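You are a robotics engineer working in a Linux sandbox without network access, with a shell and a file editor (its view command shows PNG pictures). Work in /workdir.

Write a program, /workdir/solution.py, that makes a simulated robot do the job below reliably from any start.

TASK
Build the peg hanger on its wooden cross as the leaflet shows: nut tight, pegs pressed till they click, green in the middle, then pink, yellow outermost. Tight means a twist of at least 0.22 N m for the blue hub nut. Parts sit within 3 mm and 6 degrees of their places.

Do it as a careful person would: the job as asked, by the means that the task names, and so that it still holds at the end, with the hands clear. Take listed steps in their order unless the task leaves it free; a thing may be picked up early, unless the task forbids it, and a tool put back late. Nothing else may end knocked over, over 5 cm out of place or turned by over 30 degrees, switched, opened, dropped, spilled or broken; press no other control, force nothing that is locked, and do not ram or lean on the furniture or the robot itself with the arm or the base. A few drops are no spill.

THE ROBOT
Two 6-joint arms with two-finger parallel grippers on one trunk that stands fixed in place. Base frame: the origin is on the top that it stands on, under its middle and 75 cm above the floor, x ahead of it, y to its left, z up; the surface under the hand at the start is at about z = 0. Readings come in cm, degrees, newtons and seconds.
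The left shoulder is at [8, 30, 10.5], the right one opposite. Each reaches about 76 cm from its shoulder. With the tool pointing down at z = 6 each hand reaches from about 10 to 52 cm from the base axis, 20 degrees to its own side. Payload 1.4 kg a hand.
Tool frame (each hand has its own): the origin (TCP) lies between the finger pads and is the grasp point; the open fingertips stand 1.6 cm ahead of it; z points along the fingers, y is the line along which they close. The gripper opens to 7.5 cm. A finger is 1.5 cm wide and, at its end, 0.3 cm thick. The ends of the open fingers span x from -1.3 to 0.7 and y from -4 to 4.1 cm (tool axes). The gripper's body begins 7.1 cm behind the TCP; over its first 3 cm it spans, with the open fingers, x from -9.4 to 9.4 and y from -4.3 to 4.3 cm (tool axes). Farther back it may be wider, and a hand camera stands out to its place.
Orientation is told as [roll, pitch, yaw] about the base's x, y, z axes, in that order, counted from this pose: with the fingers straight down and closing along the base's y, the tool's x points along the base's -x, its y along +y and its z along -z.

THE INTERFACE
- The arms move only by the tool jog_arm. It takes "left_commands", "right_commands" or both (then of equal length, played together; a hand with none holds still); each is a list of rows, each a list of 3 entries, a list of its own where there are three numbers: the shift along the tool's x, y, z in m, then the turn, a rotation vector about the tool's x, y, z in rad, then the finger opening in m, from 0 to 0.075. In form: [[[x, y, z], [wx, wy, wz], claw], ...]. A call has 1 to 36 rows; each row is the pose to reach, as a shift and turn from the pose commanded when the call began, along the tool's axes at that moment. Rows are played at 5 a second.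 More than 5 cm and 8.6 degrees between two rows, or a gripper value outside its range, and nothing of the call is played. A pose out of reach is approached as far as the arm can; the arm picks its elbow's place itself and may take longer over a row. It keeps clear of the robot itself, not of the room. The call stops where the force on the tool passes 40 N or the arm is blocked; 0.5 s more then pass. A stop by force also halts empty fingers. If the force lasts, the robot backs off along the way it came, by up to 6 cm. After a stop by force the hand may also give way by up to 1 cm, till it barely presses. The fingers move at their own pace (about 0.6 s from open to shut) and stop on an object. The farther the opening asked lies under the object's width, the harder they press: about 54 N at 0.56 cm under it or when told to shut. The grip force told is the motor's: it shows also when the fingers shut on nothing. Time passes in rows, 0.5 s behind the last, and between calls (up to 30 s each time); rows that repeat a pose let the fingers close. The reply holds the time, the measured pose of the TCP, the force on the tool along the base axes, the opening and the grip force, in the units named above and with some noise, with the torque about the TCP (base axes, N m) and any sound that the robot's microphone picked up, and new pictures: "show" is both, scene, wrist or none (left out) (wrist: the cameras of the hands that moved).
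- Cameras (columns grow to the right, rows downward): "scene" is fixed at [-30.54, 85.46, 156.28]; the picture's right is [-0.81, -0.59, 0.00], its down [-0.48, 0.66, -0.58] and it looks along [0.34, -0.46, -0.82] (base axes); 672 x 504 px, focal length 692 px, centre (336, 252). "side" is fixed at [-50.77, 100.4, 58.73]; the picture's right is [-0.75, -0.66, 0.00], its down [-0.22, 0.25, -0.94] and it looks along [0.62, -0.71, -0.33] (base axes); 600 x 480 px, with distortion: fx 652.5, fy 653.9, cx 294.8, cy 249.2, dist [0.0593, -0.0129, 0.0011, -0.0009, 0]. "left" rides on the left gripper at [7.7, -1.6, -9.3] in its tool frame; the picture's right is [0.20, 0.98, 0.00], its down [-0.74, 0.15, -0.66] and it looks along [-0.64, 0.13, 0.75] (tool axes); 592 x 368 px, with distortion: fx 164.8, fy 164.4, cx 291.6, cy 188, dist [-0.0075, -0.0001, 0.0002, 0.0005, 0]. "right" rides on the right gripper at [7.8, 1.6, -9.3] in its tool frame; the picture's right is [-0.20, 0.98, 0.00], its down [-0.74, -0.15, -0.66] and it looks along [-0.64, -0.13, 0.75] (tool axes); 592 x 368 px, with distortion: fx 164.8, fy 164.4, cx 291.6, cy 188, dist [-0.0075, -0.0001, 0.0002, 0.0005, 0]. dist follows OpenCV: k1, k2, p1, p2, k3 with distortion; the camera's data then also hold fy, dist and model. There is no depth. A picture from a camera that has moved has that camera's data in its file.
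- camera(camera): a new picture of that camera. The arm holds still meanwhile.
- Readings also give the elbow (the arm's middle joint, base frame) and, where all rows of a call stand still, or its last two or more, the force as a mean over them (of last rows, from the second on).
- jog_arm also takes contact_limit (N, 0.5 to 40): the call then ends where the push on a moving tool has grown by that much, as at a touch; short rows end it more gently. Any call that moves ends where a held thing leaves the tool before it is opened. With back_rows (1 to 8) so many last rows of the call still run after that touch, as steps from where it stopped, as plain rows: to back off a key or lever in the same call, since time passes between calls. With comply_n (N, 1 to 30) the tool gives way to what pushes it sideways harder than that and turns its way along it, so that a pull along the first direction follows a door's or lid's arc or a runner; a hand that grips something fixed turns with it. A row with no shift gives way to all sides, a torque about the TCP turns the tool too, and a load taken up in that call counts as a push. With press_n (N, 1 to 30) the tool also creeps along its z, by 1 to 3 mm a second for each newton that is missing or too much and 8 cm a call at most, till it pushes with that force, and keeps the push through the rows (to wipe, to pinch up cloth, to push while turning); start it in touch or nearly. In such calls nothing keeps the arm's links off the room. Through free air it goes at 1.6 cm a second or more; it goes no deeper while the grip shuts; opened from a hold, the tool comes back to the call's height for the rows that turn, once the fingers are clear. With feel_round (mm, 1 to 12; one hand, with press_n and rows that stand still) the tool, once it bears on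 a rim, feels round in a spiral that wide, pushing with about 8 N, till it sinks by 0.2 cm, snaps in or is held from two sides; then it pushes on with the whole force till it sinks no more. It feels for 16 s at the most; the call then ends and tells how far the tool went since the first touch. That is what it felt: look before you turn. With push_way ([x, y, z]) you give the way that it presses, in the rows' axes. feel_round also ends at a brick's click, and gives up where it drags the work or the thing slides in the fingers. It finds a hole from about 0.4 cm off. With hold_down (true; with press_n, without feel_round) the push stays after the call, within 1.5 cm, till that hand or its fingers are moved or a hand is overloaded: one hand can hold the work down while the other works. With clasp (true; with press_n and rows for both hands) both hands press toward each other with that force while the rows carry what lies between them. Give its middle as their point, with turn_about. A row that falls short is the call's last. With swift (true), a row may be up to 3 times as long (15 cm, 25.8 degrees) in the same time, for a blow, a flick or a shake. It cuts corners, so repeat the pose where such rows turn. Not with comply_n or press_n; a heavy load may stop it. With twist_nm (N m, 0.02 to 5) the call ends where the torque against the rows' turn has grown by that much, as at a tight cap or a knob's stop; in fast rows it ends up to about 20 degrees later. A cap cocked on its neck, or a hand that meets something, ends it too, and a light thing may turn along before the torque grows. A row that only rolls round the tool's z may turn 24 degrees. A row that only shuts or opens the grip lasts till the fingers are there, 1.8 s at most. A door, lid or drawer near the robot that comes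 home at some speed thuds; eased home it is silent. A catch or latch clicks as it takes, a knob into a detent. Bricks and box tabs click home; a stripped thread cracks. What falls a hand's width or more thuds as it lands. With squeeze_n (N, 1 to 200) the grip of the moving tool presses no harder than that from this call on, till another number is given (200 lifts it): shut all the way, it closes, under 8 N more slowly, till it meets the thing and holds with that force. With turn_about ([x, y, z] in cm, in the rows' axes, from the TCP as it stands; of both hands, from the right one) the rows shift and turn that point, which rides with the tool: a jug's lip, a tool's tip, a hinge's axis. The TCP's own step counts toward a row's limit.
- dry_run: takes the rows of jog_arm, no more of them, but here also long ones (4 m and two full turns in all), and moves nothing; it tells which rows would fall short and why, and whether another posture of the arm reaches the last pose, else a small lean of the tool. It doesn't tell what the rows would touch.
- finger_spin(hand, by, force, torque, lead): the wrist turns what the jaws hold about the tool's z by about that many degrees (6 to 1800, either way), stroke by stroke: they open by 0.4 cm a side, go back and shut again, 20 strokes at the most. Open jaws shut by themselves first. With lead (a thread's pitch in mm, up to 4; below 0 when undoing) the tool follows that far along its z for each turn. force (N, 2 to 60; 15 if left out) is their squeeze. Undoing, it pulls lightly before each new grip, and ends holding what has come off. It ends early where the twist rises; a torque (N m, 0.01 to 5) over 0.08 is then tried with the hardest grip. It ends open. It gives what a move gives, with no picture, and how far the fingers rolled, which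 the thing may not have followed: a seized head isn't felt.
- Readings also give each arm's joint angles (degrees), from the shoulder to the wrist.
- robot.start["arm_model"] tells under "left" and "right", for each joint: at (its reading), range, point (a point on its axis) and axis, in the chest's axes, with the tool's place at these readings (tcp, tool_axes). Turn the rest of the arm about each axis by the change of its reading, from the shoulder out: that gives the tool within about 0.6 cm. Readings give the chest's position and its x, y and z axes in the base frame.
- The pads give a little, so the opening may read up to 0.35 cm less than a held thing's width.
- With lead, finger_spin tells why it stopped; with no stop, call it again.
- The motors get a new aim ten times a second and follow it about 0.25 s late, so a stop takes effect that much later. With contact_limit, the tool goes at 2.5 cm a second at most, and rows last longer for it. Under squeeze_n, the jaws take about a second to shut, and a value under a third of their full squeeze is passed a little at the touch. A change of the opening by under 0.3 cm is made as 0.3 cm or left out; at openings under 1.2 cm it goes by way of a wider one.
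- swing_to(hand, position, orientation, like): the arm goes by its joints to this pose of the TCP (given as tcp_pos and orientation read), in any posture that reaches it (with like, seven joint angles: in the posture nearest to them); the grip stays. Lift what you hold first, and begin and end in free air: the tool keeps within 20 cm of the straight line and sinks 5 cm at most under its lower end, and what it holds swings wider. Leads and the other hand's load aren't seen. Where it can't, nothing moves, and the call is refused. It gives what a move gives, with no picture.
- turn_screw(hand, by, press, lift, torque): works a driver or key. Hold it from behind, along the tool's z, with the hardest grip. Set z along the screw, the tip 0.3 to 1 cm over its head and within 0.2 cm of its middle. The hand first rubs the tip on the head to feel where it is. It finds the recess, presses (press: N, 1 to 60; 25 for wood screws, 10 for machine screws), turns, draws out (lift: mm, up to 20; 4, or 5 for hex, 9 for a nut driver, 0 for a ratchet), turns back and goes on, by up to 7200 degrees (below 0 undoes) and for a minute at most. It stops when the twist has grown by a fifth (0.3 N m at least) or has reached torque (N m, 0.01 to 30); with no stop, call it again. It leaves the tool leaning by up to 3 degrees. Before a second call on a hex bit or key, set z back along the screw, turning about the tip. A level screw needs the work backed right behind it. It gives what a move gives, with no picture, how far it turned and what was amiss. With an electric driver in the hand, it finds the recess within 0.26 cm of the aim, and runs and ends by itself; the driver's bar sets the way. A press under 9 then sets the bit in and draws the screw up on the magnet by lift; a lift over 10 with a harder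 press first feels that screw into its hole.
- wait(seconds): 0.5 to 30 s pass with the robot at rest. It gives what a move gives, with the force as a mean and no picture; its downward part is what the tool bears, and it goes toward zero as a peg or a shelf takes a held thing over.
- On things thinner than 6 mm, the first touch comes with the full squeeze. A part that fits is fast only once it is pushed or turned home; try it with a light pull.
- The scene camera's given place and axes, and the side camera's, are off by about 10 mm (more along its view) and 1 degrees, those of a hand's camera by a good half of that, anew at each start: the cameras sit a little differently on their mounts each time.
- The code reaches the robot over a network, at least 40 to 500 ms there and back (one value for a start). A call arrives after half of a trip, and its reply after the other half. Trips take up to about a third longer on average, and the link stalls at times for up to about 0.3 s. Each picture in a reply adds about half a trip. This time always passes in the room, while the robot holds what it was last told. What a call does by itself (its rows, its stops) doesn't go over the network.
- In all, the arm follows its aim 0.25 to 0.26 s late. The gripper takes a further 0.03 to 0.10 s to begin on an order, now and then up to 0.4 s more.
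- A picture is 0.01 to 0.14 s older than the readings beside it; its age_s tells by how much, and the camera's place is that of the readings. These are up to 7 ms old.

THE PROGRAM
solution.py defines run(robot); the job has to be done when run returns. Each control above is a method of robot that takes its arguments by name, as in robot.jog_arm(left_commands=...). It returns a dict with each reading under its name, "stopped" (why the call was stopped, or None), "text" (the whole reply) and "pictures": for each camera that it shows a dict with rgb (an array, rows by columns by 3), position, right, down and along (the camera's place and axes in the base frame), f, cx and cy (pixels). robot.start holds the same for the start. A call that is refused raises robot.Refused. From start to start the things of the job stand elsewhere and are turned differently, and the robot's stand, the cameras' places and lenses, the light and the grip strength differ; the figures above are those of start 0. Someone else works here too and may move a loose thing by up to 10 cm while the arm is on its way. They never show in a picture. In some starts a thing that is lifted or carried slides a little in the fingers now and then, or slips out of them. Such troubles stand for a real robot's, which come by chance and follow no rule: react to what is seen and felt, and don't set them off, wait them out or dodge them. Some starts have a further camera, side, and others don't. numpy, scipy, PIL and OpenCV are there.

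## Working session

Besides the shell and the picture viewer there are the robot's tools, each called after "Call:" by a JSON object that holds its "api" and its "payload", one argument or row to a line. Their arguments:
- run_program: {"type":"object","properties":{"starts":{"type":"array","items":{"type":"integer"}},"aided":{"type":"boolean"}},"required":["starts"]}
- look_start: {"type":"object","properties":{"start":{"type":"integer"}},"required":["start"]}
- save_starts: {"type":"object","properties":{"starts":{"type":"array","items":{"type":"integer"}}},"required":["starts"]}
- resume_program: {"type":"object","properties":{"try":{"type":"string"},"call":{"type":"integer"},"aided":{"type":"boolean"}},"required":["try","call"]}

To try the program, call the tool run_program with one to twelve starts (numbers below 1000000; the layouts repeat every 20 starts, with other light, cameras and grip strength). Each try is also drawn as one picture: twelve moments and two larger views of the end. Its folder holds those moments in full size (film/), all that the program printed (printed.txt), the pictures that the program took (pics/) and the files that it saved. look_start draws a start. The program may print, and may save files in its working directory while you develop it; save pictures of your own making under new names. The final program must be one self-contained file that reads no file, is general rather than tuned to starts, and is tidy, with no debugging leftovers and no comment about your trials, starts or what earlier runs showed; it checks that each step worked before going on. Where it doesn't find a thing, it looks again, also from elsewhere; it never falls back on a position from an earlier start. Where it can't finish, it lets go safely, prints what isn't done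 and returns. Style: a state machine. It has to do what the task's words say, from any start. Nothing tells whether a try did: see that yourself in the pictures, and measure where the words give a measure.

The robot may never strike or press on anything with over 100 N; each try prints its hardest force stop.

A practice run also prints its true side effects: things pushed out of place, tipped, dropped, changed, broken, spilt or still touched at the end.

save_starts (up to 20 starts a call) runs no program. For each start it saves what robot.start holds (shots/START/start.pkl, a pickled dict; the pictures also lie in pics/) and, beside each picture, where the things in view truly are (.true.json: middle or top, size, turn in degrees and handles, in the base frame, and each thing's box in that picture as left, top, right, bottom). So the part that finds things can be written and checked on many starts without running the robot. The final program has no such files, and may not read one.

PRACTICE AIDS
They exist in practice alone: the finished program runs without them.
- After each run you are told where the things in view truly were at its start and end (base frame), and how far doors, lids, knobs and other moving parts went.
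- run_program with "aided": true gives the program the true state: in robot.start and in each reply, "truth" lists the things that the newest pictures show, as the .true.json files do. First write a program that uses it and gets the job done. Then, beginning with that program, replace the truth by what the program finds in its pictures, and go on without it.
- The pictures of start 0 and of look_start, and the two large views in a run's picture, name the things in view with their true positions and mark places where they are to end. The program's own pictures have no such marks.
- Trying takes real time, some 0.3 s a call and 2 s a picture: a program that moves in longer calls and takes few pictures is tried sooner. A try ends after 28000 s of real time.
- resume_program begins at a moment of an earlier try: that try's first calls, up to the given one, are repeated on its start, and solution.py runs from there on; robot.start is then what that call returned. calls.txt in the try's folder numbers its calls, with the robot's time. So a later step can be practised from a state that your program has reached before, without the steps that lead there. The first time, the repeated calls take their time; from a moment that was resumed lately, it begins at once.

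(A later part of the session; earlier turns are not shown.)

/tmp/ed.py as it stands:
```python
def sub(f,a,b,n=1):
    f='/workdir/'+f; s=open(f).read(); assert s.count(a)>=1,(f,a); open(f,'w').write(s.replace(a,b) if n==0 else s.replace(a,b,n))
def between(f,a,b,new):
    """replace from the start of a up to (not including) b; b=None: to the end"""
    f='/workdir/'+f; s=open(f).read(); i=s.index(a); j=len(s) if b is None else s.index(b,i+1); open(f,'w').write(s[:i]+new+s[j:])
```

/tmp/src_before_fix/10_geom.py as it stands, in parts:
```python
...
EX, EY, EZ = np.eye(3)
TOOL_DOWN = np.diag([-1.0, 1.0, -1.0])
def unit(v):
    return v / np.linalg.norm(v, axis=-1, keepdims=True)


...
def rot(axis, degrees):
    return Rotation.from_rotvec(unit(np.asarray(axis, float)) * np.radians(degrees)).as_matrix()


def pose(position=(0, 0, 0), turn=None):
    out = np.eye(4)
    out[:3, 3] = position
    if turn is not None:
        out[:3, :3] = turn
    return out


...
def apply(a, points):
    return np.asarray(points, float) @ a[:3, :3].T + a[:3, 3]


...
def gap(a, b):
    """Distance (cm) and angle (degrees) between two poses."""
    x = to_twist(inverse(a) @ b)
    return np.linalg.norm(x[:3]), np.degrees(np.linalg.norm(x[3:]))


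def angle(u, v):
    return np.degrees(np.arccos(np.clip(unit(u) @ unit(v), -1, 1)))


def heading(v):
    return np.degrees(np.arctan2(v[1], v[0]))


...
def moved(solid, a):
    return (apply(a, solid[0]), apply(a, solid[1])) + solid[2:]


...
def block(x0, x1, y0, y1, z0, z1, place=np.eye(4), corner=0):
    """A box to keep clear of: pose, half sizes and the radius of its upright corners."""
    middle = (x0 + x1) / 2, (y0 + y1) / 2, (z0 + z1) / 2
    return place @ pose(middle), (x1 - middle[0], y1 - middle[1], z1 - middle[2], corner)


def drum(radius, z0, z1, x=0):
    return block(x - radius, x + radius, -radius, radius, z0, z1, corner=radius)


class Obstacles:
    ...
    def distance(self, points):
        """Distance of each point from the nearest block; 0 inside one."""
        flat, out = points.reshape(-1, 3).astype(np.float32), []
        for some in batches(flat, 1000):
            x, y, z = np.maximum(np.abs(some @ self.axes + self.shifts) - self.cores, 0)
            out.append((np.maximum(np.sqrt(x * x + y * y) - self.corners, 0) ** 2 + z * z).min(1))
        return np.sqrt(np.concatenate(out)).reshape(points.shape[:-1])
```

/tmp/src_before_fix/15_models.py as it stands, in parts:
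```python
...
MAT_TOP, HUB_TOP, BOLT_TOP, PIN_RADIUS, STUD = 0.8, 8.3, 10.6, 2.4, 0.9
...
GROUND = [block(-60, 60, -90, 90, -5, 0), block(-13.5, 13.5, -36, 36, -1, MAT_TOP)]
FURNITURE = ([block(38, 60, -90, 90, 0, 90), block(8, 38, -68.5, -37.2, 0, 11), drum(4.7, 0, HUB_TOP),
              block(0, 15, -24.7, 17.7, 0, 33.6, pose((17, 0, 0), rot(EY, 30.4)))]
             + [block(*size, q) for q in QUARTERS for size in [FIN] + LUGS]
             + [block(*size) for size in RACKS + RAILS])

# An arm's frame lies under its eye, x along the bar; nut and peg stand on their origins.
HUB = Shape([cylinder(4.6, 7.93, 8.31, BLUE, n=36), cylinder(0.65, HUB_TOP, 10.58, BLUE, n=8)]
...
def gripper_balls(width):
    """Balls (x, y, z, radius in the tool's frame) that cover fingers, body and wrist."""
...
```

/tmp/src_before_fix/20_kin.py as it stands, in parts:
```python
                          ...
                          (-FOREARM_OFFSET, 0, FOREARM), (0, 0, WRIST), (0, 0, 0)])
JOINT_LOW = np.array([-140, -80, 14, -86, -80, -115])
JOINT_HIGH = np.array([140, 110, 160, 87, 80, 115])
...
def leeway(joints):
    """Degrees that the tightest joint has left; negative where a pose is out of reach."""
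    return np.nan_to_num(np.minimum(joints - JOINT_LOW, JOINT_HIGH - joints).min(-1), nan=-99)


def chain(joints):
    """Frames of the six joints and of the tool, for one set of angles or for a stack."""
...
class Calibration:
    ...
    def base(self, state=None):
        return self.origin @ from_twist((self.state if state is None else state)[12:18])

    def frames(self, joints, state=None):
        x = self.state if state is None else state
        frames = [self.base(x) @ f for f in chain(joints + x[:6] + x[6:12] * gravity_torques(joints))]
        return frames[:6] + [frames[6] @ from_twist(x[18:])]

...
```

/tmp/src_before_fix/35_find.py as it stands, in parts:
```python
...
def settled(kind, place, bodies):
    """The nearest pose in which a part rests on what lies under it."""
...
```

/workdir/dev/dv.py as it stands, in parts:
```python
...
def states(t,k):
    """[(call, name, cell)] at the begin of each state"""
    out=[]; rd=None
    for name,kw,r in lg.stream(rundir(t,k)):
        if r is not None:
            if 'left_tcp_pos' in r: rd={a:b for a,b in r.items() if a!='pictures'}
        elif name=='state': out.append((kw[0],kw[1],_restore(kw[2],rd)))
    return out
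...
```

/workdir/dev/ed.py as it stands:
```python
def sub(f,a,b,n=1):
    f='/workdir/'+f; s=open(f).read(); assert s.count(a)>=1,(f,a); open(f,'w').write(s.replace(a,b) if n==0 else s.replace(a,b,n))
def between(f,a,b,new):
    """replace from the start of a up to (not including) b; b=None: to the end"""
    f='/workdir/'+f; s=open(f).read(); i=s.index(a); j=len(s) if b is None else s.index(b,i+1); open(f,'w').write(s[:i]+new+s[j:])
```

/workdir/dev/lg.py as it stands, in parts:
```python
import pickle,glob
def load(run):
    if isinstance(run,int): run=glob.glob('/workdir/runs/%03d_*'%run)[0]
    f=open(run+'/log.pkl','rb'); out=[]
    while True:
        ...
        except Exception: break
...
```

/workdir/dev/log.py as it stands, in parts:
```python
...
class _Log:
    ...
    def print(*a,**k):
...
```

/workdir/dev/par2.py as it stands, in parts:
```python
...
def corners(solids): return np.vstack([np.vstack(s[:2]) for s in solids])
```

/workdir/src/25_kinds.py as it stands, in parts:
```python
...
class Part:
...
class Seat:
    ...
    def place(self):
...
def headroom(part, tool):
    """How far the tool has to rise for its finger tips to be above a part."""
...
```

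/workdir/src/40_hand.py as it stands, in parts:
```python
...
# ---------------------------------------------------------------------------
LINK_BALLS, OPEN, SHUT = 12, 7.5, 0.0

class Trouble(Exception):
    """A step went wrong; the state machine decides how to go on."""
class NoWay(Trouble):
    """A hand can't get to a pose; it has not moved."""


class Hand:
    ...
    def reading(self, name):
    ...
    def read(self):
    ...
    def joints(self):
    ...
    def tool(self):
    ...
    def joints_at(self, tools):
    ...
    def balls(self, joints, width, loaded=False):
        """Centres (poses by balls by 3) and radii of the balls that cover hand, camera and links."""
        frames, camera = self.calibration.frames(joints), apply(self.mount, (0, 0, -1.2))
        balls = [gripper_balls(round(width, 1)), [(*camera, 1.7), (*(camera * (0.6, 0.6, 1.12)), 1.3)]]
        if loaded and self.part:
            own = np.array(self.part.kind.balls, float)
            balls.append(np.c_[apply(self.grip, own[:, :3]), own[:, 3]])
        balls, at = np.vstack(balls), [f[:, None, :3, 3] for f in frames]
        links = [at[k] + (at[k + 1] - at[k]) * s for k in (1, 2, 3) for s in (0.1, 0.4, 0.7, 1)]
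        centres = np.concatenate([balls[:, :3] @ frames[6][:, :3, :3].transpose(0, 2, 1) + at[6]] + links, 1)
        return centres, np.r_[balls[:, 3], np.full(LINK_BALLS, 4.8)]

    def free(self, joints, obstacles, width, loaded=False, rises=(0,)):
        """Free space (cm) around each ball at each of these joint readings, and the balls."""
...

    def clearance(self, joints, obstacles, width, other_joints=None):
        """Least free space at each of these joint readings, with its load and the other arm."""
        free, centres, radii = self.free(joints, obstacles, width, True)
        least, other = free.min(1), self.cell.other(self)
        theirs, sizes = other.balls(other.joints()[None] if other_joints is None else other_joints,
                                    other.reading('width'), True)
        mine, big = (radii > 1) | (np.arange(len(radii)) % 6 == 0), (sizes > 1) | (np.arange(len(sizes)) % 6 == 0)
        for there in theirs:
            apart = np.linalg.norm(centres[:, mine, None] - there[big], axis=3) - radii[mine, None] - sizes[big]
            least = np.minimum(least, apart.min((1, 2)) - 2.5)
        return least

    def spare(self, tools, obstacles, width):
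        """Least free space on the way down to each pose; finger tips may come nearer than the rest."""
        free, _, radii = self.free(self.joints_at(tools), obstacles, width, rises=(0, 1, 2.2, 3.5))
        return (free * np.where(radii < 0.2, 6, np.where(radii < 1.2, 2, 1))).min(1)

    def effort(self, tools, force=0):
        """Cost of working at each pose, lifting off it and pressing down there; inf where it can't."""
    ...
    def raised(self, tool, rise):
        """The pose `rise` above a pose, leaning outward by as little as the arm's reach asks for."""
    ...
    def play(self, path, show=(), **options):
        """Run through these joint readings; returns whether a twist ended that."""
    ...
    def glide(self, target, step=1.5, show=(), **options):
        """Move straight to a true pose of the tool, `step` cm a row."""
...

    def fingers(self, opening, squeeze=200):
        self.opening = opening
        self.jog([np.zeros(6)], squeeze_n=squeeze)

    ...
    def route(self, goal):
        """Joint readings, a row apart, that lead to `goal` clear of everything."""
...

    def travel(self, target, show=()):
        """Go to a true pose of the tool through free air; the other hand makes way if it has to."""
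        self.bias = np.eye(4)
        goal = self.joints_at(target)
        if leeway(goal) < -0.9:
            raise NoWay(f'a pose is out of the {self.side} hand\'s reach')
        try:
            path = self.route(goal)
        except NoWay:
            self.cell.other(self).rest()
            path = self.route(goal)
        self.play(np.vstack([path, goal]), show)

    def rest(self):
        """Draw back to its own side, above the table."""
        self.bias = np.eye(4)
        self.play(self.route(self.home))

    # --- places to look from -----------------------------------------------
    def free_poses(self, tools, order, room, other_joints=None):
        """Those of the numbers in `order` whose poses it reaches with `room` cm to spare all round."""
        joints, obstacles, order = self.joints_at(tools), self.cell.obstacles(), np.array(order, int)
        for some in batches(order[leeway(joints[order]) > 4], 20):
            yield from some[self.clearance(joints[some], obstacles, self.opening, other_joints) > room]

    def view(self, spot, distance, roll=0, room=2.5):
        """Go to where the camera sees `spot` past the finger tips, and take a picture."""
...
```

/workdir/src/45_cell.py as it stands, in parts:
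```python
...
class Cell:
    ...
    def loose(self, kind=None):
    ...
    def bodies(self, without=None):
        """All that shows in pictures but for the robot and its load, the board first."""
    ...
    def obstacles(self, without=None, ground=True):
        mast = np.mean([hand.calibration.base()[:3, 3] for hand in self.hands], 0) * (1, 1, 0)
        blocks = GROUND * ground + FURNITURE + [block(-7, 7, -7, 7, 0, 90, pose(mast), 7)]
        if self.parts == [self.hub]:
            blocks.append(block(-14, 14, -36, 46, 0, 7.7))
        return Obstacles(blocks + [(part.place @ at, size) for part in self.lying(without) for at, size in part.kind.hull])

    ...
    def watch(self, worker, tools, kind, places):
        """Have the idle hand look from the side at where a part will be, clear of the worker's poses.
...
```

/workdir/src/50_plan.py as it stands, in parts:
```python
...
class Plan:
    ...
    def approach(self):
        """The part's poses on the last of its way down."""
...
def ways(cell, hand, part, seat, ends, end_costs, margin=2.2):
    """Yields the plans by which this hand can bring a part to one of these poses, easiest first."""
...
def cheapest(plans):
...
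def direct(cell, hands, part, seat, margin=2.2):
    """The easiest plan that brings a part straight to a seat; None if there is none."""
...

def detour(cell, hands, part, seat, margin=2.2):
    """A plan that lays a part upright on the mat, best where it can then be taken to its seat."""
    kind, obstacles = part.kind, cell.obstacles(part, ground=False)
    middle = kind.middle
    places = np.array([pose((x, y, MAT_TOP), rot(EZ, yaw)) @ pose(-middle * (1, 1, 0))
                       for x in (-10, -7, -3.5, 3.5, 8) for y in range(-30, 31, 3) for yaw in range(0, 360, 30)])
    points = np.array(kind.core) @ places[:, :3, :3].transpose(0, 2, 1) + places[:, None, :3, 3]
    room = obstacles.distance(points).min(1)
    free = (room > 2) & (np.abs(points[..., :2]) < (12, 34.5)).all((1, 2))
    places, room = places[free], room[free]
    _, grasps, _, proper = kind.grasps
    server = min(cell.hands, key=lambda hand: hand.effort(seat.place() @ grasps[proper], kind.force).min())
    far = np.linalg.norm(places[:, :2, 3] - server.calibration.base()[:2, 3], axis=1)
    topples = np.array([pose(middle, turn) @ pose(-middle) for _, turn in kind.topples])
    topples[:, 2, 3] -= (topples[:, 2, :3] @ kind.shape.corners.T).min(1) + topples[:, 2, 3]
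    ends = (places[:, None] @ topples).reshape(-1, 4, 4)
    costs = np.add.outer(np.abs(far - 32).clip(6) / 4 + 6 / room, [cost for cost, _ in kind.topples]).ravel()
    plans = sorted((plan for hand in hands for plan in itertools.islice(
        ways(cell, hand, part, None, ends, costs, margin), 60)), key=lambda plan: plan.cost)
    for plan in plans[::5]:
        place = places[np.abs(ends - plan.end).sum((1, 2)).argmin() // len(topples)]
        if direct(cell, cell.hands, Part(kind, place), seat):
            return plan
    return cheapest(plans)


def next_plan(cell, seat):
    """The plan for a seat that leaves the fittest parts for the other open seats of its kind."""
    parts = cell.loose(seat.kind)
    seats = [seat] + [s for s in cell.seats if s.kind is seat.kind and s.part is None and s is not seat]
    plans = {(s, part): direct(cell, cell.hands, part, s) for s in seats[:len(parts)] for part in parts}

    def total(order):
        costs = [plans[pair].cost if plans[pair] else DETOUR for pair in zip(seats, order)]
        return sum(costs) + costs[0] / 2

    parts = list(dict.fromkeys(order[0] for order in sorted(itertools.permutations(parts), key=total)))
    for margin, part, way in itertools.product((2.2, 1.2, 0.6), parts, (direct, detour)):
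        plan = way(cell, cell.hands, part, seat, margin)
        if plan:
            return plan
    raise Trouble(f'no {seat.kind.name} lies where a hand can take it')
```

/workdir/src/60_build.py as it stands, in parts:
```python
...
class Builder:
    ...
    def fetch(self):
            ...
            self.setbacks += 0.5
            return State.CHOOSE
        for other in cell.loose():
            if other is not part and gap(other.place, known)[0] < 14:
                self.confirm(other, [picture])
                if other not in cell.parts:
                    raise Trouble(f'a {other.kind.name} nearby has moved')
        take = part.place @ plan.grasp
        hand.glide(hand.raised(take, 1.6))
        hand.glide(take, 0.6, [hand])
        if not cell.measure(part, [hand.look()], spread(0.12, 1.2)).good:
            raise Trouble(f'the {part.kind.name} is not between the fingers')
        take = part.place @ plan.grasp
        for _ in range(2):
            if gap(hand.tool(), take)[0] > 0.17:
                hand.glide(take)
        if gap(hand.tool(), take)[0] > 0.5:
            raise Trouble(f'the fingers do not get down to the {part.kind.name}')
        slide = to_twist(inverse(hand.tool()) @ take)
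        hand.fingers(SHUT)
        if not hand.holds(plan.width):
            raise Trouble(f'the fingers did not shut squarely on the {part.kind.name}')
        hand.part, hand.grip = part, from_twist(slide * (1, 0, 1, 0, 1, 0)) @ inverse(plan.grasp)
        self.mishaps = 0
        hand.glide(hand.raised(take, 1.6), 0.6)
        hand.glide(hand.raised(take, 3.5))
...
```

View /workdir/start0/pics/000_scene.png

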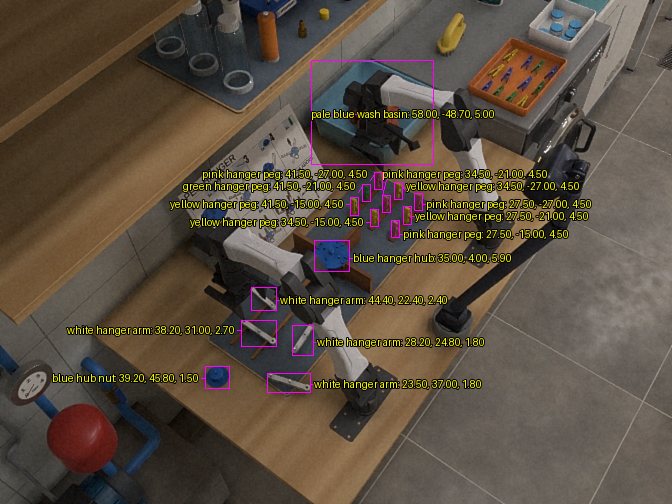

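```bash
cd /workdir && export OMP_NUM_THREADS=1 && cp -r src /tmp/src_011 && cat > /tmp/e.py <<'EOF'
exec(open('/workdir/dev/ed.py').read())
sub('src/15_models.py',"# An arm's frame lies under","MAST = [drum(6.5, 0, 12), block(-40, 2.5, -3, 3, 0, 90)]  # in the robot's frame\n\n# An arm's frame lies under")
sub('src/45_cell.py',"""        mast = np.mean([hand.calibration.base()[:3, 3] for hand in self.hands], 0) * (1, 1, 0)
        blocks = GROUND * ground + FURNITURE + [block(-7, 7, -7, 7, 0, 90, pose(mast), 7)]
""","""        left, right = (hand.calibration.base()[:3, 3] * (1, 1, 0) for hand in self.hands)
        robot = pose((left + right) / 2, rot(EZ, heading(left - right) - 90)) @ pose(-self.hands[0].shoulder[0, 3] * EX)
        blocks = GROUND * ground + FURNITURE + [(robot @ at, size) for at, size in MAST]
""")
sub('src/20_kin.py',"[-140, -80, 14, -86","[-140, -80, 29, -86")
sub('src/40_hand.py',"""        frames, camera = self.calibration.frames(joints), apply(self.mount, (0, 0, -1.2))
        balls = [gripper_balls(round(width, 1)), [(*camera, 1.7), (*(camera * (0.6, 0.6, 1.12)), 1.3)]]
""","""        frames, (lens, back) = self.calibration.frames(joints), apply(self.mount, np.outer((-1.2, -3.2), EZ))
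        bracket = [(*(back * (share, share, 1)), 1.3) for share in (0.25, 0.6)]
        balls = [gripper_balls(round(width, 1)), [(*lens, 1.7), (*back, 1.7)], bracket]
""")
between('src/40_hand.py',"    def clearance(self","    def spare(self",'''    def apart(self, joints, width, other_joints=None):
        """Least room to spare toward the other arm, as it stands or at each of `other_joints`."""
        other = self.cell.other(self)
        centres, radii = self.balls(joints, width, True)
        theirs, sizes = other.balls(other.joints()[None] if other_joints is None else other_joints,
                                    other.reading('width'), True)
        mine, big = ((r > 1) | (np.arange(len(r)) % 6 == 0) for r in (radii, sizes))
        both = radii[mine, None] + sizes[big] + ARMS_APART
        return np.min([(np.linalg.norm(centres[:, mine, None] - there[big], axis=3) - both).min((1, 2))
                       for there in theirs], 0)

    def clearance(self, joints, obstacles, width, other_joints=None):
        """Least free space at each of these joint readings, with its load and the other arm."""
        return np.minimum(self.free(joints, obstacles, width, True)[0].min(1), self.apart(joints, width, other_joints))

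''')
sub('src/40_hand.py',"LINK_BALLS, OPEN, SHUT = 12, 7.5, 0.0","LINK_BALLS, ARMS_APART, OPEN, SHUT = 12, 2.5, 7.5, 0.0")
sub('src/40_hand.py','''"""A hand can't get to a pose; it has not moved."""''','''"""A hand can't get to a pose; it is still in free air."""''')
sub('src/40_hand.py','''    def fingers(self, opening''','''    def settle(self, target, tolerance):
        """Correct what the soft joints have left of a move; returns by how much it is still off."""
        for _ in range(2):
            if gap(self.tool(), target)[0] > tolerance:
                self.glide(target)
        return gap(self.tool(), target)[0]

    def fingers(self, opening''')
between('src/40_hand.py',"    def travel(self","    # --- places to look",'''    def go(self, goal, show=()):
        """Go to joint readings through free air, past the other arm as it stands."""
        self.bias = np.eye(4)
        if self.apart(goal[None], self.opening)[0] < 0:
            raise NoWay(f'the other arm is in the way of the {self.side} hand')
        self.play(np.vstack([self.route(goal), goal]), show)
        if gap(self.tool(), self.calibration.tool(goal))[0] > 4:
            raise NoWay(f'the {self.side} hand has fallen short')

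    def rest(self):
        """Draw back to its own side, above the table."""
        self.go(self.home)

    def travel(self, target, show=()):
        """Go to a true pose of the tool; the other hand makes way if it has to."""
        goal = self.calibration.joints(target)
        if leeway(goal) < -0.9:
            raise NoWay(f'a pose is out of the {self.side} hand\\'s reach')
        try:
            self.go(goal, show)
        except NoWay:
            self.cell.other(self).rest()
            self.go(goal, show)

''')
sub('src/60_build.py',"""        hand.glide(hand.raised(take, 1.6))
        hand.glide(take, 0.6, [hand])
""","""        if hand.settle(hand.raised(take, headroom(part, take) + 0.8), 0.25) > 0.5:
            raise Trouble(f'the fingers do not get over the {part.kind.name}')
        hand.glide(take, 0.6, [hand])
""")
sub('src/60_build.py',"""        for _ in range(2):
            if gap(hand.tool(), take)[0] > 0.17:
                hand.glide(take)
        if gap(hand.tool(), take)[0] > 0.5:
""","""        if hand.settle(take, 0.17) > 0.5:
""")
EOF
python /tmp/e.py && cat > dev/t21.py <<'EOF'
exec(open('/workdir/dev/dv.py').read())
S=states(11,9); n,name,cell=[s for s in S if s[1]=='choose'][-1]
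print(n,[ (h.side,h.calibration.base()[:3,3]) for h in cell.hands])
part=cell.loose()[0]; print(part.kind.name); print(part.place)
seat=[s for s in cell.seats if s.part is None][0]; print(seat.place()[:3,3])
for h in cell.hands:
    c,g,w,p=part.kind.grasps; e=h.effort(part.place@g); ok=np.isfinite(e)
    sp=h.spare(part.place@g[ok],cell.obstacles(),1.55+0.6) if ok.any() else []
    print(h.side,ok.sum(),[(round(a,1),round(b,2),int(np.degrees(np.arccos(-x[2,2])))) for a,b,x in zip(w[ok],sp,g[ok]) if b>0][:40])
EOF
python dev/t21.py
```

```text
495 [('left', array([-21.54,  15.9 ,  10.12])), ('right', array([-23.85, -44.28,  10.31]))]
yellow peg
[[  0.45   0.15   0.88  -0.01]
 [  0.89   0.02  -0.46 -19.05]
 [ -0.08   0.99  -0.13   2.23]
 [  0.     0.     0.     1.  ]]
[-11.83   0.18   9.4 ]
left 42 [(np.float64(1.6), np.float64(0.46), 123), (np.float64(1.6), np.float64(0.51), 119), (np.float64(1.6), np.float64(0.55), 116), (np.float64(1.6), np.float64(0.56), 112), (np.float64(1.6), np.float64(0.57), 108), (np.float64(1.6), np.float64(0.6), 104), (np.float64(1.6), np.float64(0.63), 100), (np.float64(1.6), np.float64(0.67), 96), (np.float64(1.6), np.float64(0.37), 92), (np.float64(1.6), np.float64(0.51), 123), (np.float64(1.6), np.float64(0.63), 119), (np.float64(1.6), np.float64(0.75), 116), (np.float64(1.6), np.float64(0.82), 112), (np.float64(1.6), np.float64(0.89), 108), (np.float64(1.6), np.float64(0.95), 104), (np.float64(1.6), np.float64(1.01), 100), (np.float64(1.6), np.float64(1.06), 96), (np.float64(1.6), np.float64(0.07), 92), (np.float64(1.6), np.float64(0.04), 128), (np.float64(1.6), np.float64(0.19), 123), (np.float64(1.6), np.float64(0.35), 119), (np.float64(1.6), np.float64(0.53), 116), (np.float64(1.6), np.float64(0.56), 112), (np.float64(1.6), np.float64(0.57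), 108), (np.float64(1.6), np.float64(0.6), 104), (np.float64(1.6), np.float64(0.63), 100), (np.float64(1.6), np.float64(0.67), 96), (np.float64(1.6), np.float64(0.18), 136), (np.float64(1.6), np.float64(0.56), 131), (np.float64(1.6), np.float64(0.59), 128), (np.float64(1.6), np.float64(0.63), 123), (np.float64(1.6), np.float64(0.69), 119), (np.float64(1.6), np.float64(0.75), 116), (np.float64(1.6), np.float64(0.82), 112), (np.float64(1.6), np.float64(0.89), 108), (np.float64(1.6), np.float64(0.95), 104), (np.float64(1.6), np.float64(1.01), 100), (np.float64(1.6), np.float64(1.06), 96)]
right 68 [(np.float64(1.6), np.float64(0.37), 123), (np.float64(1.6), np.float64(0.4), 119), (np.float64(1.6), np.float64(0.44), 116), (np.float64(1.6), np.float64(0.49), 112), (np.float64(1.6), np.float64(0.57), 108), (np.float64(1.6), np.float64(0.6), 104), (np.float64(1.6), np.float64(0.64), 100), (np.float64(1.6), np.float64(0.68), 96), (np.float64(1.6), np.float64(0.72), 92), (np.float64(1.6), np.float64(0.72), 88), (np.float64(1.6), np.float64(0.67), 84), (np.float64(1.6), np.float64(0.62), 80), (np.float64(1.6), np.float64(0.59), 76), (np.float64(1.6), np.float64(0.46), 72), (np.float64(1.6), np.float64(0.4), 123), (np.float64(1.6), np.float64(0.5), 119), (np.float64(1.6), np.float64(0.62), 116), (np.float64(1.6), np.float64(0.76), 112), (np.float64(1.6), np.float64(0.86), 108), (np.float64(1.6), np.float64(0.93), 104), (np.float64(1.6), np.float64(1.0), 100), (np.float64(1.6), np.float64(1.07), 96), (np.float64(1.6), np.float64(0.97), 92), (np.float64(1.6), np.float64(1.05), 88), (np.float64(1.6), np.float64(1.0), 84), (np.float64(1.6), np.float64(0.89), 80), (np.float64(1.6), np.float64(0.8), 76), (np.float64(1.6), np.float64(0.71), 72), (np.float64(1.6), np.float64(0.12), 119),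 (np.float64(1.6), np.float64(0.35), 116), (np.float64(1.6), np.float64(0.56), 112), (np.float64(1.6), np.float64(0.58), 108), (np.float64(1.6), np.float64(0.6), 104), (np.float64(1.6), np.float64(0.64), 100), (np.float64(1.6), np.float64(0.68), 96), (np.float64(1.6), np.float64(0.72), 92), (np.float64(1.6), np.float64(0.4), 88), (np.float64(1.6), np.float64(0.03), 84), (np.float64(1.6), np.float64(0.34), 136), (np.float64(1.6), np.float64(0.56), 131)]
```

```bash
cd /workdir && export OMP_NUM_THREADS=1 && cat > /tmp/e.py <<'EOF'
exec(open('/workdir/dev/ed.py').read())
between('src/50_plan.py',"def detour(","def next_plan",'''def detour(cell, hands, part, seat, margin=2.2):
    """A plan that lays a part upright on the mat, best where it can then be taken to its seat.

    A fallen part that no hand can raise is first laid down anew, its top toward the robot.
    """
    kind, middle, obstacles = part.kind, part.kind.middle, cell.obstacles(part, ground=False)
    fallen = [(15, rot(EZ, -heading(part.place[:3, 2])) @ part.place[:3, :3])] * bool(part.place[2, 2] < 0.5)
    costs, turns = zip(*kind.topples, *fallen)
    topples = np.array([pose(middle, turn) @ pose(-middle) for turn in turns])
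    topples[:, 2, 3] = -(topples[:, 2, :3] @ kind.shape.corners.T).min(1)
    places = np.array([pose((x, y, MAT_TOP), rot(EZ, yaw)) @ pose(-middle * (1, 1, 0))
                       for x in (-10, -7, -3.5, 3.5, 8) for y in range(-30, 31, 3) for yaw in range(0, 360, 30)])
    ends = places[:, None] @ topples
    points = np.array(kind.core[::2]) @ ends[..., :3, :3].swapaxes(2, 3) + ends[..., None, :3, 3]
    room = obstacles.distance(points).min(2)
    free = (room > 2) & (np.abs(points[..., :2]) < (12, 34.5)).all((2, 3))
    _, grasps, _, proper = kind.grasps
    server = min(cell.hands, key=lambda hand: hand.effort(seat.place() @ grasps[proper], kind.force).min())
    out = ends[..., :2, 3] - server.calibration.base()[:2, 3]
    costs = (costs + np.abs(np.linalg.norm(out, axis=2) - 32).clip(6) / 4 + 6 / room.clip(2)
             + 3 * (unit(out) * ends[..., :2, 2]).sum(2))
    plans = sorted((plan for hand in hands for plan in itertools.islice(
        ways(cell, hand, part, None, ends[free], costs[free], margin), 60)), key=lambda plan: plan.cost)
    for plan in plans[::5]:
        upright = places[np.abs(ends - plan.end).sum((2, 3)).min(1).argmin()]
        if plan.end[2, 2] < 0.5 or direct(cell, cell.hands, Part(kind, upright), seat):
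            return plan
    return cheapest(plans)


''')
EOF
python /tmp/e.py && cat > dev/t21.py <<'EOF'
exec(open('/workdir/dev/dv.py').read())
import time
S=states(11,9); n,name,cell=[s for s in S if s[1]=='choose'][-1]
seat=[s for s in cell.seats if s.part is None][0]
def chain_(cell,seat,part):
    out=[]
    for i in range(4):
        t=time.time()
        try: p=next_plan(cell,seat)
        except Trouble as e: out.append('FAIL'); break
        out.append('%s c%.1f %s %s up%s lean %.0f/%.0f %.0fs'%(p.hand.side[0],p.cost,'seat' if p.seat else 'D',p.end[:3,3].round(0),p.end[:3,2].round(1),angle((p.part.place@p.grasp)[:3,2],-EZ),angle((p.end@p.grasp)[:3,2],-EZ),time.time()-t))
        if p.seat: break
        part.place=p.end if p.end[2,2]>0.99 else settled(part.kind,p.end,cell.bodies(part))
    return out
part=cell.loose()[0]
print(chain_(cell,seat,part))
rng=np.random.default_rng(0)
for i in range(10):
    P=pose((rng.uniform(-14,14),rng.uniform(-35,20),3),rot(EZ,rng.uniform(0,360))@rot(EX,90))
    part.place=settled(part.kind,P,cell.bodies(part)); print(part.place[:3,3],part.place[:3,2],chain_(cell,seat,part))
EOF
python dev/t21.py
```

```text
['r c17.6 D [ -7. -11.   2.] up[-0.9  0.5 -0.1] lean 5/5 2s', 'l c8.5 D [8. 9. 1.] up[0. 0. 1.] lean 38/52 1s', 'l c1.9 seat [-12.   0.   9.] up[-0.  0.  1.] lean 16/16 0s']
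[  3.88 -20.15   1.63] [ 0.24 -0.97  0.05] ['r c10.5 D [ -7. -12.   1.] up[0. 0. 1.] lean 38/52 2s', 'l c1.7 seat [-12.   0.   9.] up[-0.  0.  1.] lean 16/16 0s']
[-13.55   9.73   0.99] [-0.52 -0.85 -0.04] ['l c22.1 D [-9. 33.  2.] up[ 0.5 -0.9 -0. ] lean 9/9 1s', 'l c8.5 D [8. 9. 1.] up[0. 0. 1.] lean 38/52 1s', 'l c1.9 seat [-12.   0.   9.] up[-0.  0.  1.] lean 16/16 0s']
[2.99 5.12 1.45] [-0.27  0.96  0.  ] ['FAIL']
[12.18  9.87  1.45] [ 0.02 -1.    0.  ] ['l c20.7 D [-10. -12.   1.] up[0. 1. 0.] lean 2/2 1s', 'l c13.5 D [-7. 27.  1.] up[0. 0. 1.] lean 30/60 2s', 'l c0.6 seat [-12.   0.   9.] up[-0.  0.  1.] lean 0/0 0s']
[ 10.01 -33.15   2.06] [-0.99  0.13  0.  ] ['l c7.8 D [8. 9. 1.] up[0. 0. 1.] lean 38/52 2s', 'l c1.9 seat [-12.   0.   9.] up[-0.  0.  1.] lean 16/16 0s']
[-9.08 12.47  1.45] [-0.26  0.97  0.  ] ['l c8.9 D [8. 9. 1.] up[0. 0. 1.] lean 38/52 1s', 'l c1.9 seat [-12.   0.   9.] up[-0.  0.  1.] lean 16/16 0s']
[ -5.61 -11.75   1.45] [ 0.18 -0.98  0.  ] ['r c10.7 D [ 8. -9.  1.] up[0. 0. 1.] lean 38/52 1s', 'l c1.4 seat [-12.   0.   9.] up[-0.  0.  1.] lean 12/12 0s']
[-10.52   1.88   1.45] [-0.8  0.6 -0. ] ['FAIL']
[  3.23 -13.9    1.45] [-0.02 -1.    0.  ] ['r c8.5 D [ 8. -9.  1.] up[0. 0. 1.] lean 42/48 1s', 'l c1.4 seat [-12.   0.   9.] up[-0.  0.  1.] lean 12/12 0s']
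[13.46  2.7   1.45] [-0.81  0.59  0.  ] ['FAIL']
```

```bash
cd /workdir && export OMP_NUM_THREADS=1 && cat > dev/t22.py <<'EOF'
"""t22.py TRY START: plan + watch at each choose state"""
exec(open('/workdir/dev/dv.py').read())
import time
t,k=map(int,sys.argv[1:3]); lo=int(sys.argv[3]) if len(sys.argv)>3 else 0; hi=int(sys.argv[4]) if len(sys.argv)>4 else 1e9
def fake_play(h,path,show=(),**o):
    T=h.shoulder@chain(path[-1])[-1]; rd=h.cell.readings
    rd[h.side+'_tcp_pos']=T[:3,3]; rd[h.side+'_orientation']=Rotation.from_matrix(T[:3,:3]@TOOL_DOWN).as_euler('xyz',degrees=True); EV.append(h.side[0]+('R' if np.abs(path[-1]-h.home).max()<1 else 'm'))
Hand.play=fake_play
for n,name,cell in states(t,k):
    if name!='fetch' or not lo<=n<=hi: continue
    cell.readings=dict(cell.readings); EV=[]; t0=time.time()
    seat=next(s for s in cell.seats if s.part is None); plan=next_plan(cell,seat); t1=time.time()
    hand,part=plan.hand,plan.part
    take, put = part.place @ plan.grasp, plan.end @ plan.grasp
    rise = headroom(part, take) + 2
    cell.watch(hand, [take, hand.raised(take, rise), put, hand.raised(put, 4), hand.raised(put, 1.5)], part.kind, plan.approach())
    o=cell.other(hand); cam=(o.tool()@o.mount)[:3,3]; d=plan.end[:3,3]-cam
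    print(n,hand.side[0],part.kind.name,'c%.1f'%plan.cost,'seat' if plan.seat else 'D',plan.end[:3,3].round(0),'take',hand.joints_at(take).round(0),'put',hand.joints_at(put).round(0),EV,'d %.0f el %.0f side %.2f'%(np.linalg.norm(d),-np.degrees(np.arcsin(unit(d)[2])),abs(unit(d)@put[:3,1])),'%.0f+%.0fs'%(t1-t0,time.time()-t1))
EOF
python dev/t22.py 11 6 0 430; python dev/t22.py 11 9
```

```text
11 r white arm c1.4 seat [2. 0. 8.] take [ 58.  52.  48.  70. -11.  61.] put [39. 22. 83. 64. -8. 41.] ['lm'] d 41 el 26 side 0.89 2+0s
30 r white arm c1.6 seat [-0.  2.  8.] take [ 59.  56.  42.  75. -11.  61.] put [ 52.  22.  82.  64.   7. -34.] ['lm'] d 38 el 15 side 0.22 1+0s
52 r white arm c2.3 seat [-0. -2.  8.] take [ 68.  51.  51.  61.   7. -22.] put [ 37.   2. 106.  60.  12. -49.] [] d 43 el 14 side 0.19 0+0s
72 l white arm c21.3 D [-7. 11.  3.] take [  15.   11.  123.   64.  -20. -105.] put [-73.  21. 108.  57.  27.  12.] ['lR', 'rm'] d 22 el 41 side 0.68 1+0s
75 l white arm c2.0 seat [-2.  0.  8.] take [-14.  25. 101.  73.  -6.  48.] put [-71.  23.  82.  72.   4. 108.] ['rm'] d 22 el 29 side 0.85 0+0s
88 l white arm c1.1 seat [-2.  0.  8.] take [-62.   8. 119.  51.   0.  58.] put [-59.  34.  65.  79.  -0. -59.] ['rm'] d 24 el 26 side 0.54 0+0s
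116 r blue nut c1.3 seat [-0. -0. 10.] take [  83.   54.   47.   76.   -4. -103.] put [  55.    9.   94.   74.   -5. -103.] ['lR'] d 50 el 23 side 0.76 1+0s
224 r green peg c1.5 seat [-0. -0. 11.] take [ -3.   7. 112.  58. -13.  89.] put [ 46.  13.  82.  75.   8. -41.] ['lm'] d 30 el 23 side 0.00 0+0s
245 r pink peg c1.4 seat [ 7. -0.  9.] take [ -4.  -8. 127.  58. -13.  89.] put [38. 23. 73. 72. -8. 40.] ['lm'] d 30 el 23 side 0.24 2+1s
270 r pink peg c1.4 seat [0. 7. 9.] take [-14.   9. 110.  57. -13.  78.] put [ 53.  25.  71.  73.   7. -34.] ['lm'] d 30 el 23 side 0.00 1+0s
305 r pink peg c0.9 seat [-0. -7.  9.] take [-34. -15. 134.  60.  -2.  59.] put [ 42.   9.  92.  77.  -1. -44.] ['rR', 'lm'] d 30 el 23 side 0.25 1+1s
328 r pink peg c0.9 seat [-7.  0.  9.] take [ 29. -18. 136.  61.  -1. -58.] put [50. 10. 91. 77. -1. 53.] ['lm'] d 26 el 24 side 0.91 0+0s
349 r yellow peg c1.6 seat [12. -0.  9.] take [-15.  -7. 126.  55. -17.  77.] put [ 35.  30.  63.  72. -10.  36.] ['lm'] d 30 el 23 side 0.24 3+0s
370 r yellow peg c1.7 seat [ 0. 12.  9.] take [  8.   8. 111.  57.  15. -79.] put [ 56.  32.  60.  73.   9. -31.] ['lm'] d 26 el 24 side 0.23 2+1s
390 r yellow peg c0.8 seat [ -0. -12.   9.] take [ 21.  -3. 124.  58.  -1. -67.] put [ 35.   3. 100.  77.  -1. -52.] ['rR', 'lm'] d 31 el 32 side 0.00 1+0s
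412 r yellow peg c0.8 seat [-12.   0.   9.] take [-17. -21. 138.  63.  -1.  75.] put [57.  3. 99. 76. -1. 61.] ['lm'] d 26 el 24 side 0.63 0+0s
426 r yellow peg c1.3 seat [-12.   0.   9.] take [18. 30. 87. 68.  6. 50.] put [ 78.  -5. 109.  73.  -9. -99.] ['lm'] d 22 el 26 side 0.86 0+1s
12 l white arm c0.4 seat [ 2. -0.  8.] take [ 13.   7. 118.  49.  -0.  14.] put [-26.  18.  88.  67.  -1. -26.] ['rm'] d 25 el 29 side 0.87 2+0s
31 l white arm c1.6 seat [-0.  2.  8.] take [ 48.   2. 130.  60.   1.  54.] put [ -6. -12. 123.  61. -13. -95.] ['lR', 'rm'] d 22 el 33 side 0.50 1+0s
82 l white arm c0.8 seat [-0. -2.  8.] take [ 46.   8. 117.  52. -13.  46.] put [-50.  15.  93.  66.  -2.  41.] ['rm'] d 33 el 24 side 0.00 0+1s
106 l white arm c6.7 seat [-2.  0.  8.] take [  66.   -1.  137.   27.  -22. -111.] put [-30.  16.  99.  80. -13. -27.] ['lR', 'rm'] d 27 el 27 side 0.81 2+1s
119 l white arm c10.0 seat [-2.  0.  8.] take [  67.    0.  136.   28.  -23. -111.] put [-30.  16.  99.  80. -13. -27.] ['rm'] d 27 el 27 side 0.81 1+0s
149 l blue nut c1.4 seat [-0. -0. 11.] take [ 33. -23. 146.  58.  -4. -22.] put [-53.  -2. 108.  69.  10.  87.] ['rm'] d 25 el 19 side 0.86 1+0s
161 l blue nut c3.0 seat [-0.  0. 11.] take [ 59.  -3. 143.  61. -16. -20.] put [ -5.  -4. 121.  61. -37. -84.] ['rm'] d 21 el 21 side 0.85 1+0s
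271 l green peg c1.7 seat [-0. -0. 11.] take [-55.  49.  49.  61. -10.  33.] put [-34.  -4. 100.  69. -15.  55.] ['rm'] d 35 el 30 side 0.43 0+0s
288 r green peg c2.6 seat [-0.  0. 11.] take [ 24.  11. 110.  42.  28. -63.] put [ 58.  36.  51.  63.  17. -32.] ['lm'] d 26 el 24 side 0.24 0+1s
322 l pink peg c1.1 seat [7. 0. 9.] take [-63.  48.  51.  68.  -5.  26.] put [-28.  13.  87.  67.   3. -29.] ['rR'] d 59 el 21 side 0.87 3+0s
344 l pink peg c0.7 seat [0. 7. 9.] take [-70.  33.  76.  64.  -2.  22.] put [-30.  -3. 105.  73.  -2.  59.] ['rR'] d 64 el 19 side 0.20 2+0s
366 r pink peg c1.9 seat [-0. -7.  9.] take [ 20.  12. 106.  55.  19. -74.] put [ 56.  31.  62.  70.  11. -34.] ['lm'] d 28 el 51 side 0.14 1+1s
384 l pink peg c2.5 seat [-7.  0.  9.] take [-56.  52.  46.  51. -16.  29.] put [-56. -24. 121.  59.  21. -50.] ['rm'] d 35 el 21 side 0.93 0+0s
406 l yellow peg c1.2 seat [12.  0.  9.] take [-52.  44.  58.  66.  -7.  37.] put [-24.  23.  72.  71.   2. -24.] ['rm'] d 42 el 20 side 0.94 3+0s
428 l yellow peg c1.0 seat [-0. 12.  9.] take [-72.  44.  57.  69.  -2.  21.] put [-17.  -9. 110.  73.  -5.  73.] ['rR'] d 68 el 18 side 0.19 2+0s
443 l yellow peg c1.0 seat [-0. 12.  9.] take [-72.  43.  59.  67.  -3.  18.] put [-17.  -9. 109.  74.  -6.  72.] ['rR'] d 68 el 18 side 0.19 1+0s
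466 l yellow peg c1.0 seat [ -0. -12.   9.] take [-72.  44.  58.  68.  -3.  18.] put [-55.  21.  75.  74.  -4.  37.] ['rm'] d 35 el 21 side 0.02 0+0s
```

```bash
cd /workdir && for k in 0 13 6 9; do echo == $k; awk '/^TIGHTEN/{f=1} /^CHOOSE/{f=0} f' runs/011_start$k/trace.txt | cut -c1-150 | head -24; grep -B3 '^TIGHTEN' runs/011_start$k/trace.txt | cut -c1-170 | head -3; done
```

```text
== 0
TIGHTEN n=191 t=472 cpu=97 
    shut 196 3.27 54.0
    turn 197 yaw 104.2 M [-0.04, 0.01, 0.06] F [-0.9, 0.6, 0.0] [(10.9, 40.0), (5.9, -91.0)]
    turn 198 yaw 101.5 M [-0.02, -0.09, 0.25] F [-2.1, 0.7, -0.2] [(10.9, 37.0), (5.9, -94.0)]
    turn 199 yaw 100.1 M [0.08, -0.08, 0.32] F [-1.7, 0.3, -0.8] [(10.9, 36.0), (5.9, -94.0)]
    turn 200 yaw 98.5 M [0.15, -0.04, 0.34] F [-1.6, 0.5, -0.5] [(10.9, 35.0), (5.9, -94.0)]
    turn 201 yaw 96.5 M [0.09, -0.03, 0.35] F [-3.4, 2.1, -1.0] [(10.9, 32.0), (5.9, -94.0)]
    turn 202 yaw 94.7 M [0.03, 0.03, 0.36] F [-0.9, 0.3, 0.3] [(10.9, 31.0), (5.9, -94.0)]
    turn 203 yaw 94.2 M [-0.04, 0.01, 0.64] F [-1.6, 1.3, 0.0] [(10.9, 30.0), (5.9, -94.0)]
    turn 204 yaw 94.4 M [-0.07, -0.04, 0.53] F [1.8, -1.7, 0.9] [(10.9, 31.0), (5.9, -94.0)]
    turn 205 yaw 94.8 M [-0.01, -0.07, 0.37] F [-0.5, 0.3, 0.8] [(10.9, 31.0), (5.9, -94.0)]
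    turn 206 yaw 95.1 M [0.0, -0.08, 0.15] F [-2.1, 0.7, 0.2] [(10.9, 31.0), (5.9, -93.0)]
    turn 207 yaw 96.0 M [0.06, -0.01, 0.0] F [3.4, -3.0, 1.1] [(10.9, 32.0), (5.9, -93.0)]
    turn 209 yaw 96.4 M [0.03, 0.02, -0.04] F [-0.3, -0.6, 0.5] [(10.9, 32.0), (5.9, -92.0)]
    turn 189 yaw 16.9 M [0.03, -0.12, 0.08] F [-0.1, -0.9, 0.5] [(10.9, 99.0), (5.9, -93.0)]
    ! 190 None stopped in row 11 (left hand): the torque grew by the amount asked; the commanded pose is now the measured one 
    turn 190 yaw -47.1 M [0.1, 0.04, -0.09] F [2.0, -1.7, 1.1] [(10.9, 43.0), (5.9, -88.0)]
== 13
TIGHTEN n=186 t=535 cpu=102 
    shut 190 3.22 59.2
    turn 191 yaw 111.3 M [-0.01, 0.02, 0.03] F [0.5, -0.8, -0.7] [(10.9, 33.0), (5.9, -93.0)]
    turn 192 yaw 109.8 M [0.06, 0.11, 0.34] F [-1.9, 0.8, 0.3] [(10.9, 32.0), (5.9, -94.0)]
    turn 193 yaw 106.8 M [-0.1, -0.15, 0.14] F [-1.7, 0.8, -0.4] [(10.9, 29.0), (5.9, -93.0)]
    turn 194 yaw 103.4 M [0.09, 0.13, 0.16] F [-0.3, -0.7, -0.1] [(10.9, 26.0), (5.9, -93.0)]
    turn 195 yaw 101.7 M [0.11, 0.16, 0.18] F [0.2, -0.3, -0.3] [(10.9, 24.0), (5.9, -93.0)]
    turn 196 yaw 100.1 M [0.17, 0.1, 0.22] F [-0.5, -1.0, -0.3] [(10.9, 23.0), (5.9, -93.0)]
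    turn 197 yaw 98.1 M [-0.01, -0.07, 0.29] F [-0.1, -0.4, 0.4] [(10.9, 21.0), (5.9, -94.0)]
    turn 198 yaw 96.7 M [0.15, 0.16, 0.36] F [-1.0, 0.8, -0.6] [(10.9, 20.0), (5.9, -94.0)]
    turn 199 yaw 94.8 M [-0.05, -0.05, 0.41] F [-2.2, 0.4, 0.2] [(10.9, 18.0), (5.9, -94.0)]
    turn 200 yaw 93.1 M [0.15, 0.02, 0.48] F [-0.8, -0.8, -1.2] [(10.9, 17.0), (5.9, -94.0)]
    turn 201 yaw 93.2 M [0.06, 0.09, 0.27] F [0.6, -1.4, 0.0] [(10.9, 17.0), (5.9, -94.0)]
    turn 202 yaw 93.4 M [-0.01, 0.04, 0.15] F [0.5, -0.2, -0.2] [(10.9, 17.0), (5.9, -93.0)]
    turn 203 yaw 94.0 M [-0.02, -0.01, -0.02] F [0.0, 0.5, -0.9] [(10.9, 17.0), (5.9, -93.0)]
    turn 205 yaw 94.9 M [-0.07, 0.03, -0.04] F [1.2, -0.1, 0.5] [(10.9, 18.0), (5.9, -92.0)]
    turn 184 yaw 23.4 M [0.01, 0.04, 0.08] F [1.5, -2.2, 1.5] [(10.9, 75.0), (5.9, -93.0)]
    ! 185 None stopped in row 11 (left hand): the torque grew by the amount asked; the commanded pose is now the measured one 
    turn 185 yaw -40.9 M [0.05, -0.02, -0.03] F [-1.1, 2.4, -0.6] [(10.9, 35.0), (5.9, -91.0)]
== 6
TIGHTEN n=202 t=519 cpu=119 
    shut 205 3.24 53.5
    turn 206 yaw -163.8 M [0.17, 0.0, 0.16] F [-0.3, -2.0, 0.4] [(10.9, -52.0), (5.9, -93.0)]
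    turn 207 yaw -164.7 M [0.1, 0.11, 0.33] F [-0.6, -2.3, -1.0] [(10.9, -53.0), (5.9, -94.0)]
    turn 208 yaw -165.9 M [0.09, 0.11, 0.44] F [0.9, -2.3, 0.0] [(10.9, -54.0), (5.9, -94.0)]
    turn 209 yaw -165.8 M [0.06, 0.07, 0.37] F [-1.5, -1.7, -0.3] [(10.9, -54.0), (5.9, -94.0)]
    turn 210 yaw -165.4 M [0.05, 0.1, 0.19] F [0.4, -0.7, 0.2] [(10.9, -54.0), (5.9, -94.0)]
    turn 211 yaw -165.1 M [0.02, -0.03, -0.05] F [1.0, 1.5, 0.6] [(10.9, -54.0), (5.9, -93.0)]
    turn 200 yaw 107.7 M [0.0, 0.0, 0.08] F [1.6, 3.0, 1.9] [(10.9, -11.0), (5.9, -93.0)]
    ! 201 None stopped in row 9 (right hand): the torque grew by the amount asked; the commanded pose is now the measured one 
    turn 201 yaw 52.2 M [-0.02, 0.08, -0.04] F [-1.7, -0.8, 0.6] [(10.9, -50.0), (5.9, -92.0)]
== 9
TIGHTEN n=245 t=600 cpu=127 
    shut 248 3.27 57.0
    turn 249 yaw 111.5 M [-0.02, 0.0, 0.03] F [-2.8, 1.9, -0.5] [(10.9, -62.0), (5.9, -92.0)]
    turn 250 yaw 108.2 M [0.03, -0.01, 0.06] F [-0.1, 0.6, 0.6] [(10.9, -65.0), (5.9, -93.0)]
    turn 251 yaw 104.6 M [-0.07, -0.02, 0.08] F [-4.4, 1.8, -0.1] [(10.9, -69.0), (5.9, -93.0)]
    turn 252 yaw 101.3 M [-0.04, 0.01, 0.18] F [2.2, -1.1, 1.3] [(10.9, -72.0), (5.9, -93.0)]
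    turn 253 yaw 99.7 M [-0.07, -0.13, 0.13] F [-1.9, 0.8, -0.7] [(10.9, -73.0), (5.9, -93.0)]
    turn 254 yaw 97.0 M [0.15, 0.2, 0.18] F [-0.6, -0.9, 0.3] [(10.9, -76.0), (5.9, -93.0)]
    turn 255 yaw 95.2 M [-0.02, 0.07, 0.26] F [-1.4, 0.6, 0.7] [(10.9, -78.0), (5.9, -94.0)]
    turn 256 yaw 93.5 M [-0.01, 0.07, 0.39] F [-0.4, -0.4, 0.1] [(10.9, -80.0), (5.9, -94.0)]
    turn 257 yaw 91.9 M [-0.04, 0.15, 0.36] F [-0.5, 1.4, 0.0] [(10.9, -81.0), (5.9, -94.0)]
    turn 258 yaw 90.3 M [-0.03, 0.11, 0.42] F [0.2, 0.6, -0.4] [(10.9, -82.0), (5.9, -94.0)]
    turn 259 yaw 88.1 M [-0.02, 0.03, 0.42] F [-1.3, 0.9, 0.3] [(10.9, -83.0), (5.9, -94.0)]
    turn 260 yaw 88.2 M [-0.03, 0.01, 0.28] F [0.2, -0.1, 0.3] [(10.9, -83.0), (5.9, -94.0)]
    turn 261 yaw 88.6 M [-0.02, -0.01, 0.13] F [-0.8, -0.1, 0.1] [(10.9, -83.0), (5.9, -93.0)]
    turn 262 yaw 89.2 M [-0.02, 0.03, -0.08] F [0.6, -1.4, -0.1] [(10.9, -83.0), (5.9, -93.0)]
    turn 264 yaw 90.3 M [-0.04, 0.02, 0.0] F [2.7, -2.0, -1.0] [(10.9, -82.0), (5.9, -92.0)]
    turn 243 yaw 23.9 M [0.09, 0.07, 0.09] F [2.1, -1.5, 2.7] [(10.9, -18.0), (5.9, -93.0)]
    ! 244 None stopped in row 8 (left hand): the torque grew by the amount asked; the commanded pose is now the measured one 
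    turn 244 yaw -17.3 M [0.0, 0.06, -0.1] F [-0.5, 1.5, -0.3] [(10.9, -60.0), (5.9, -90.0)]
```

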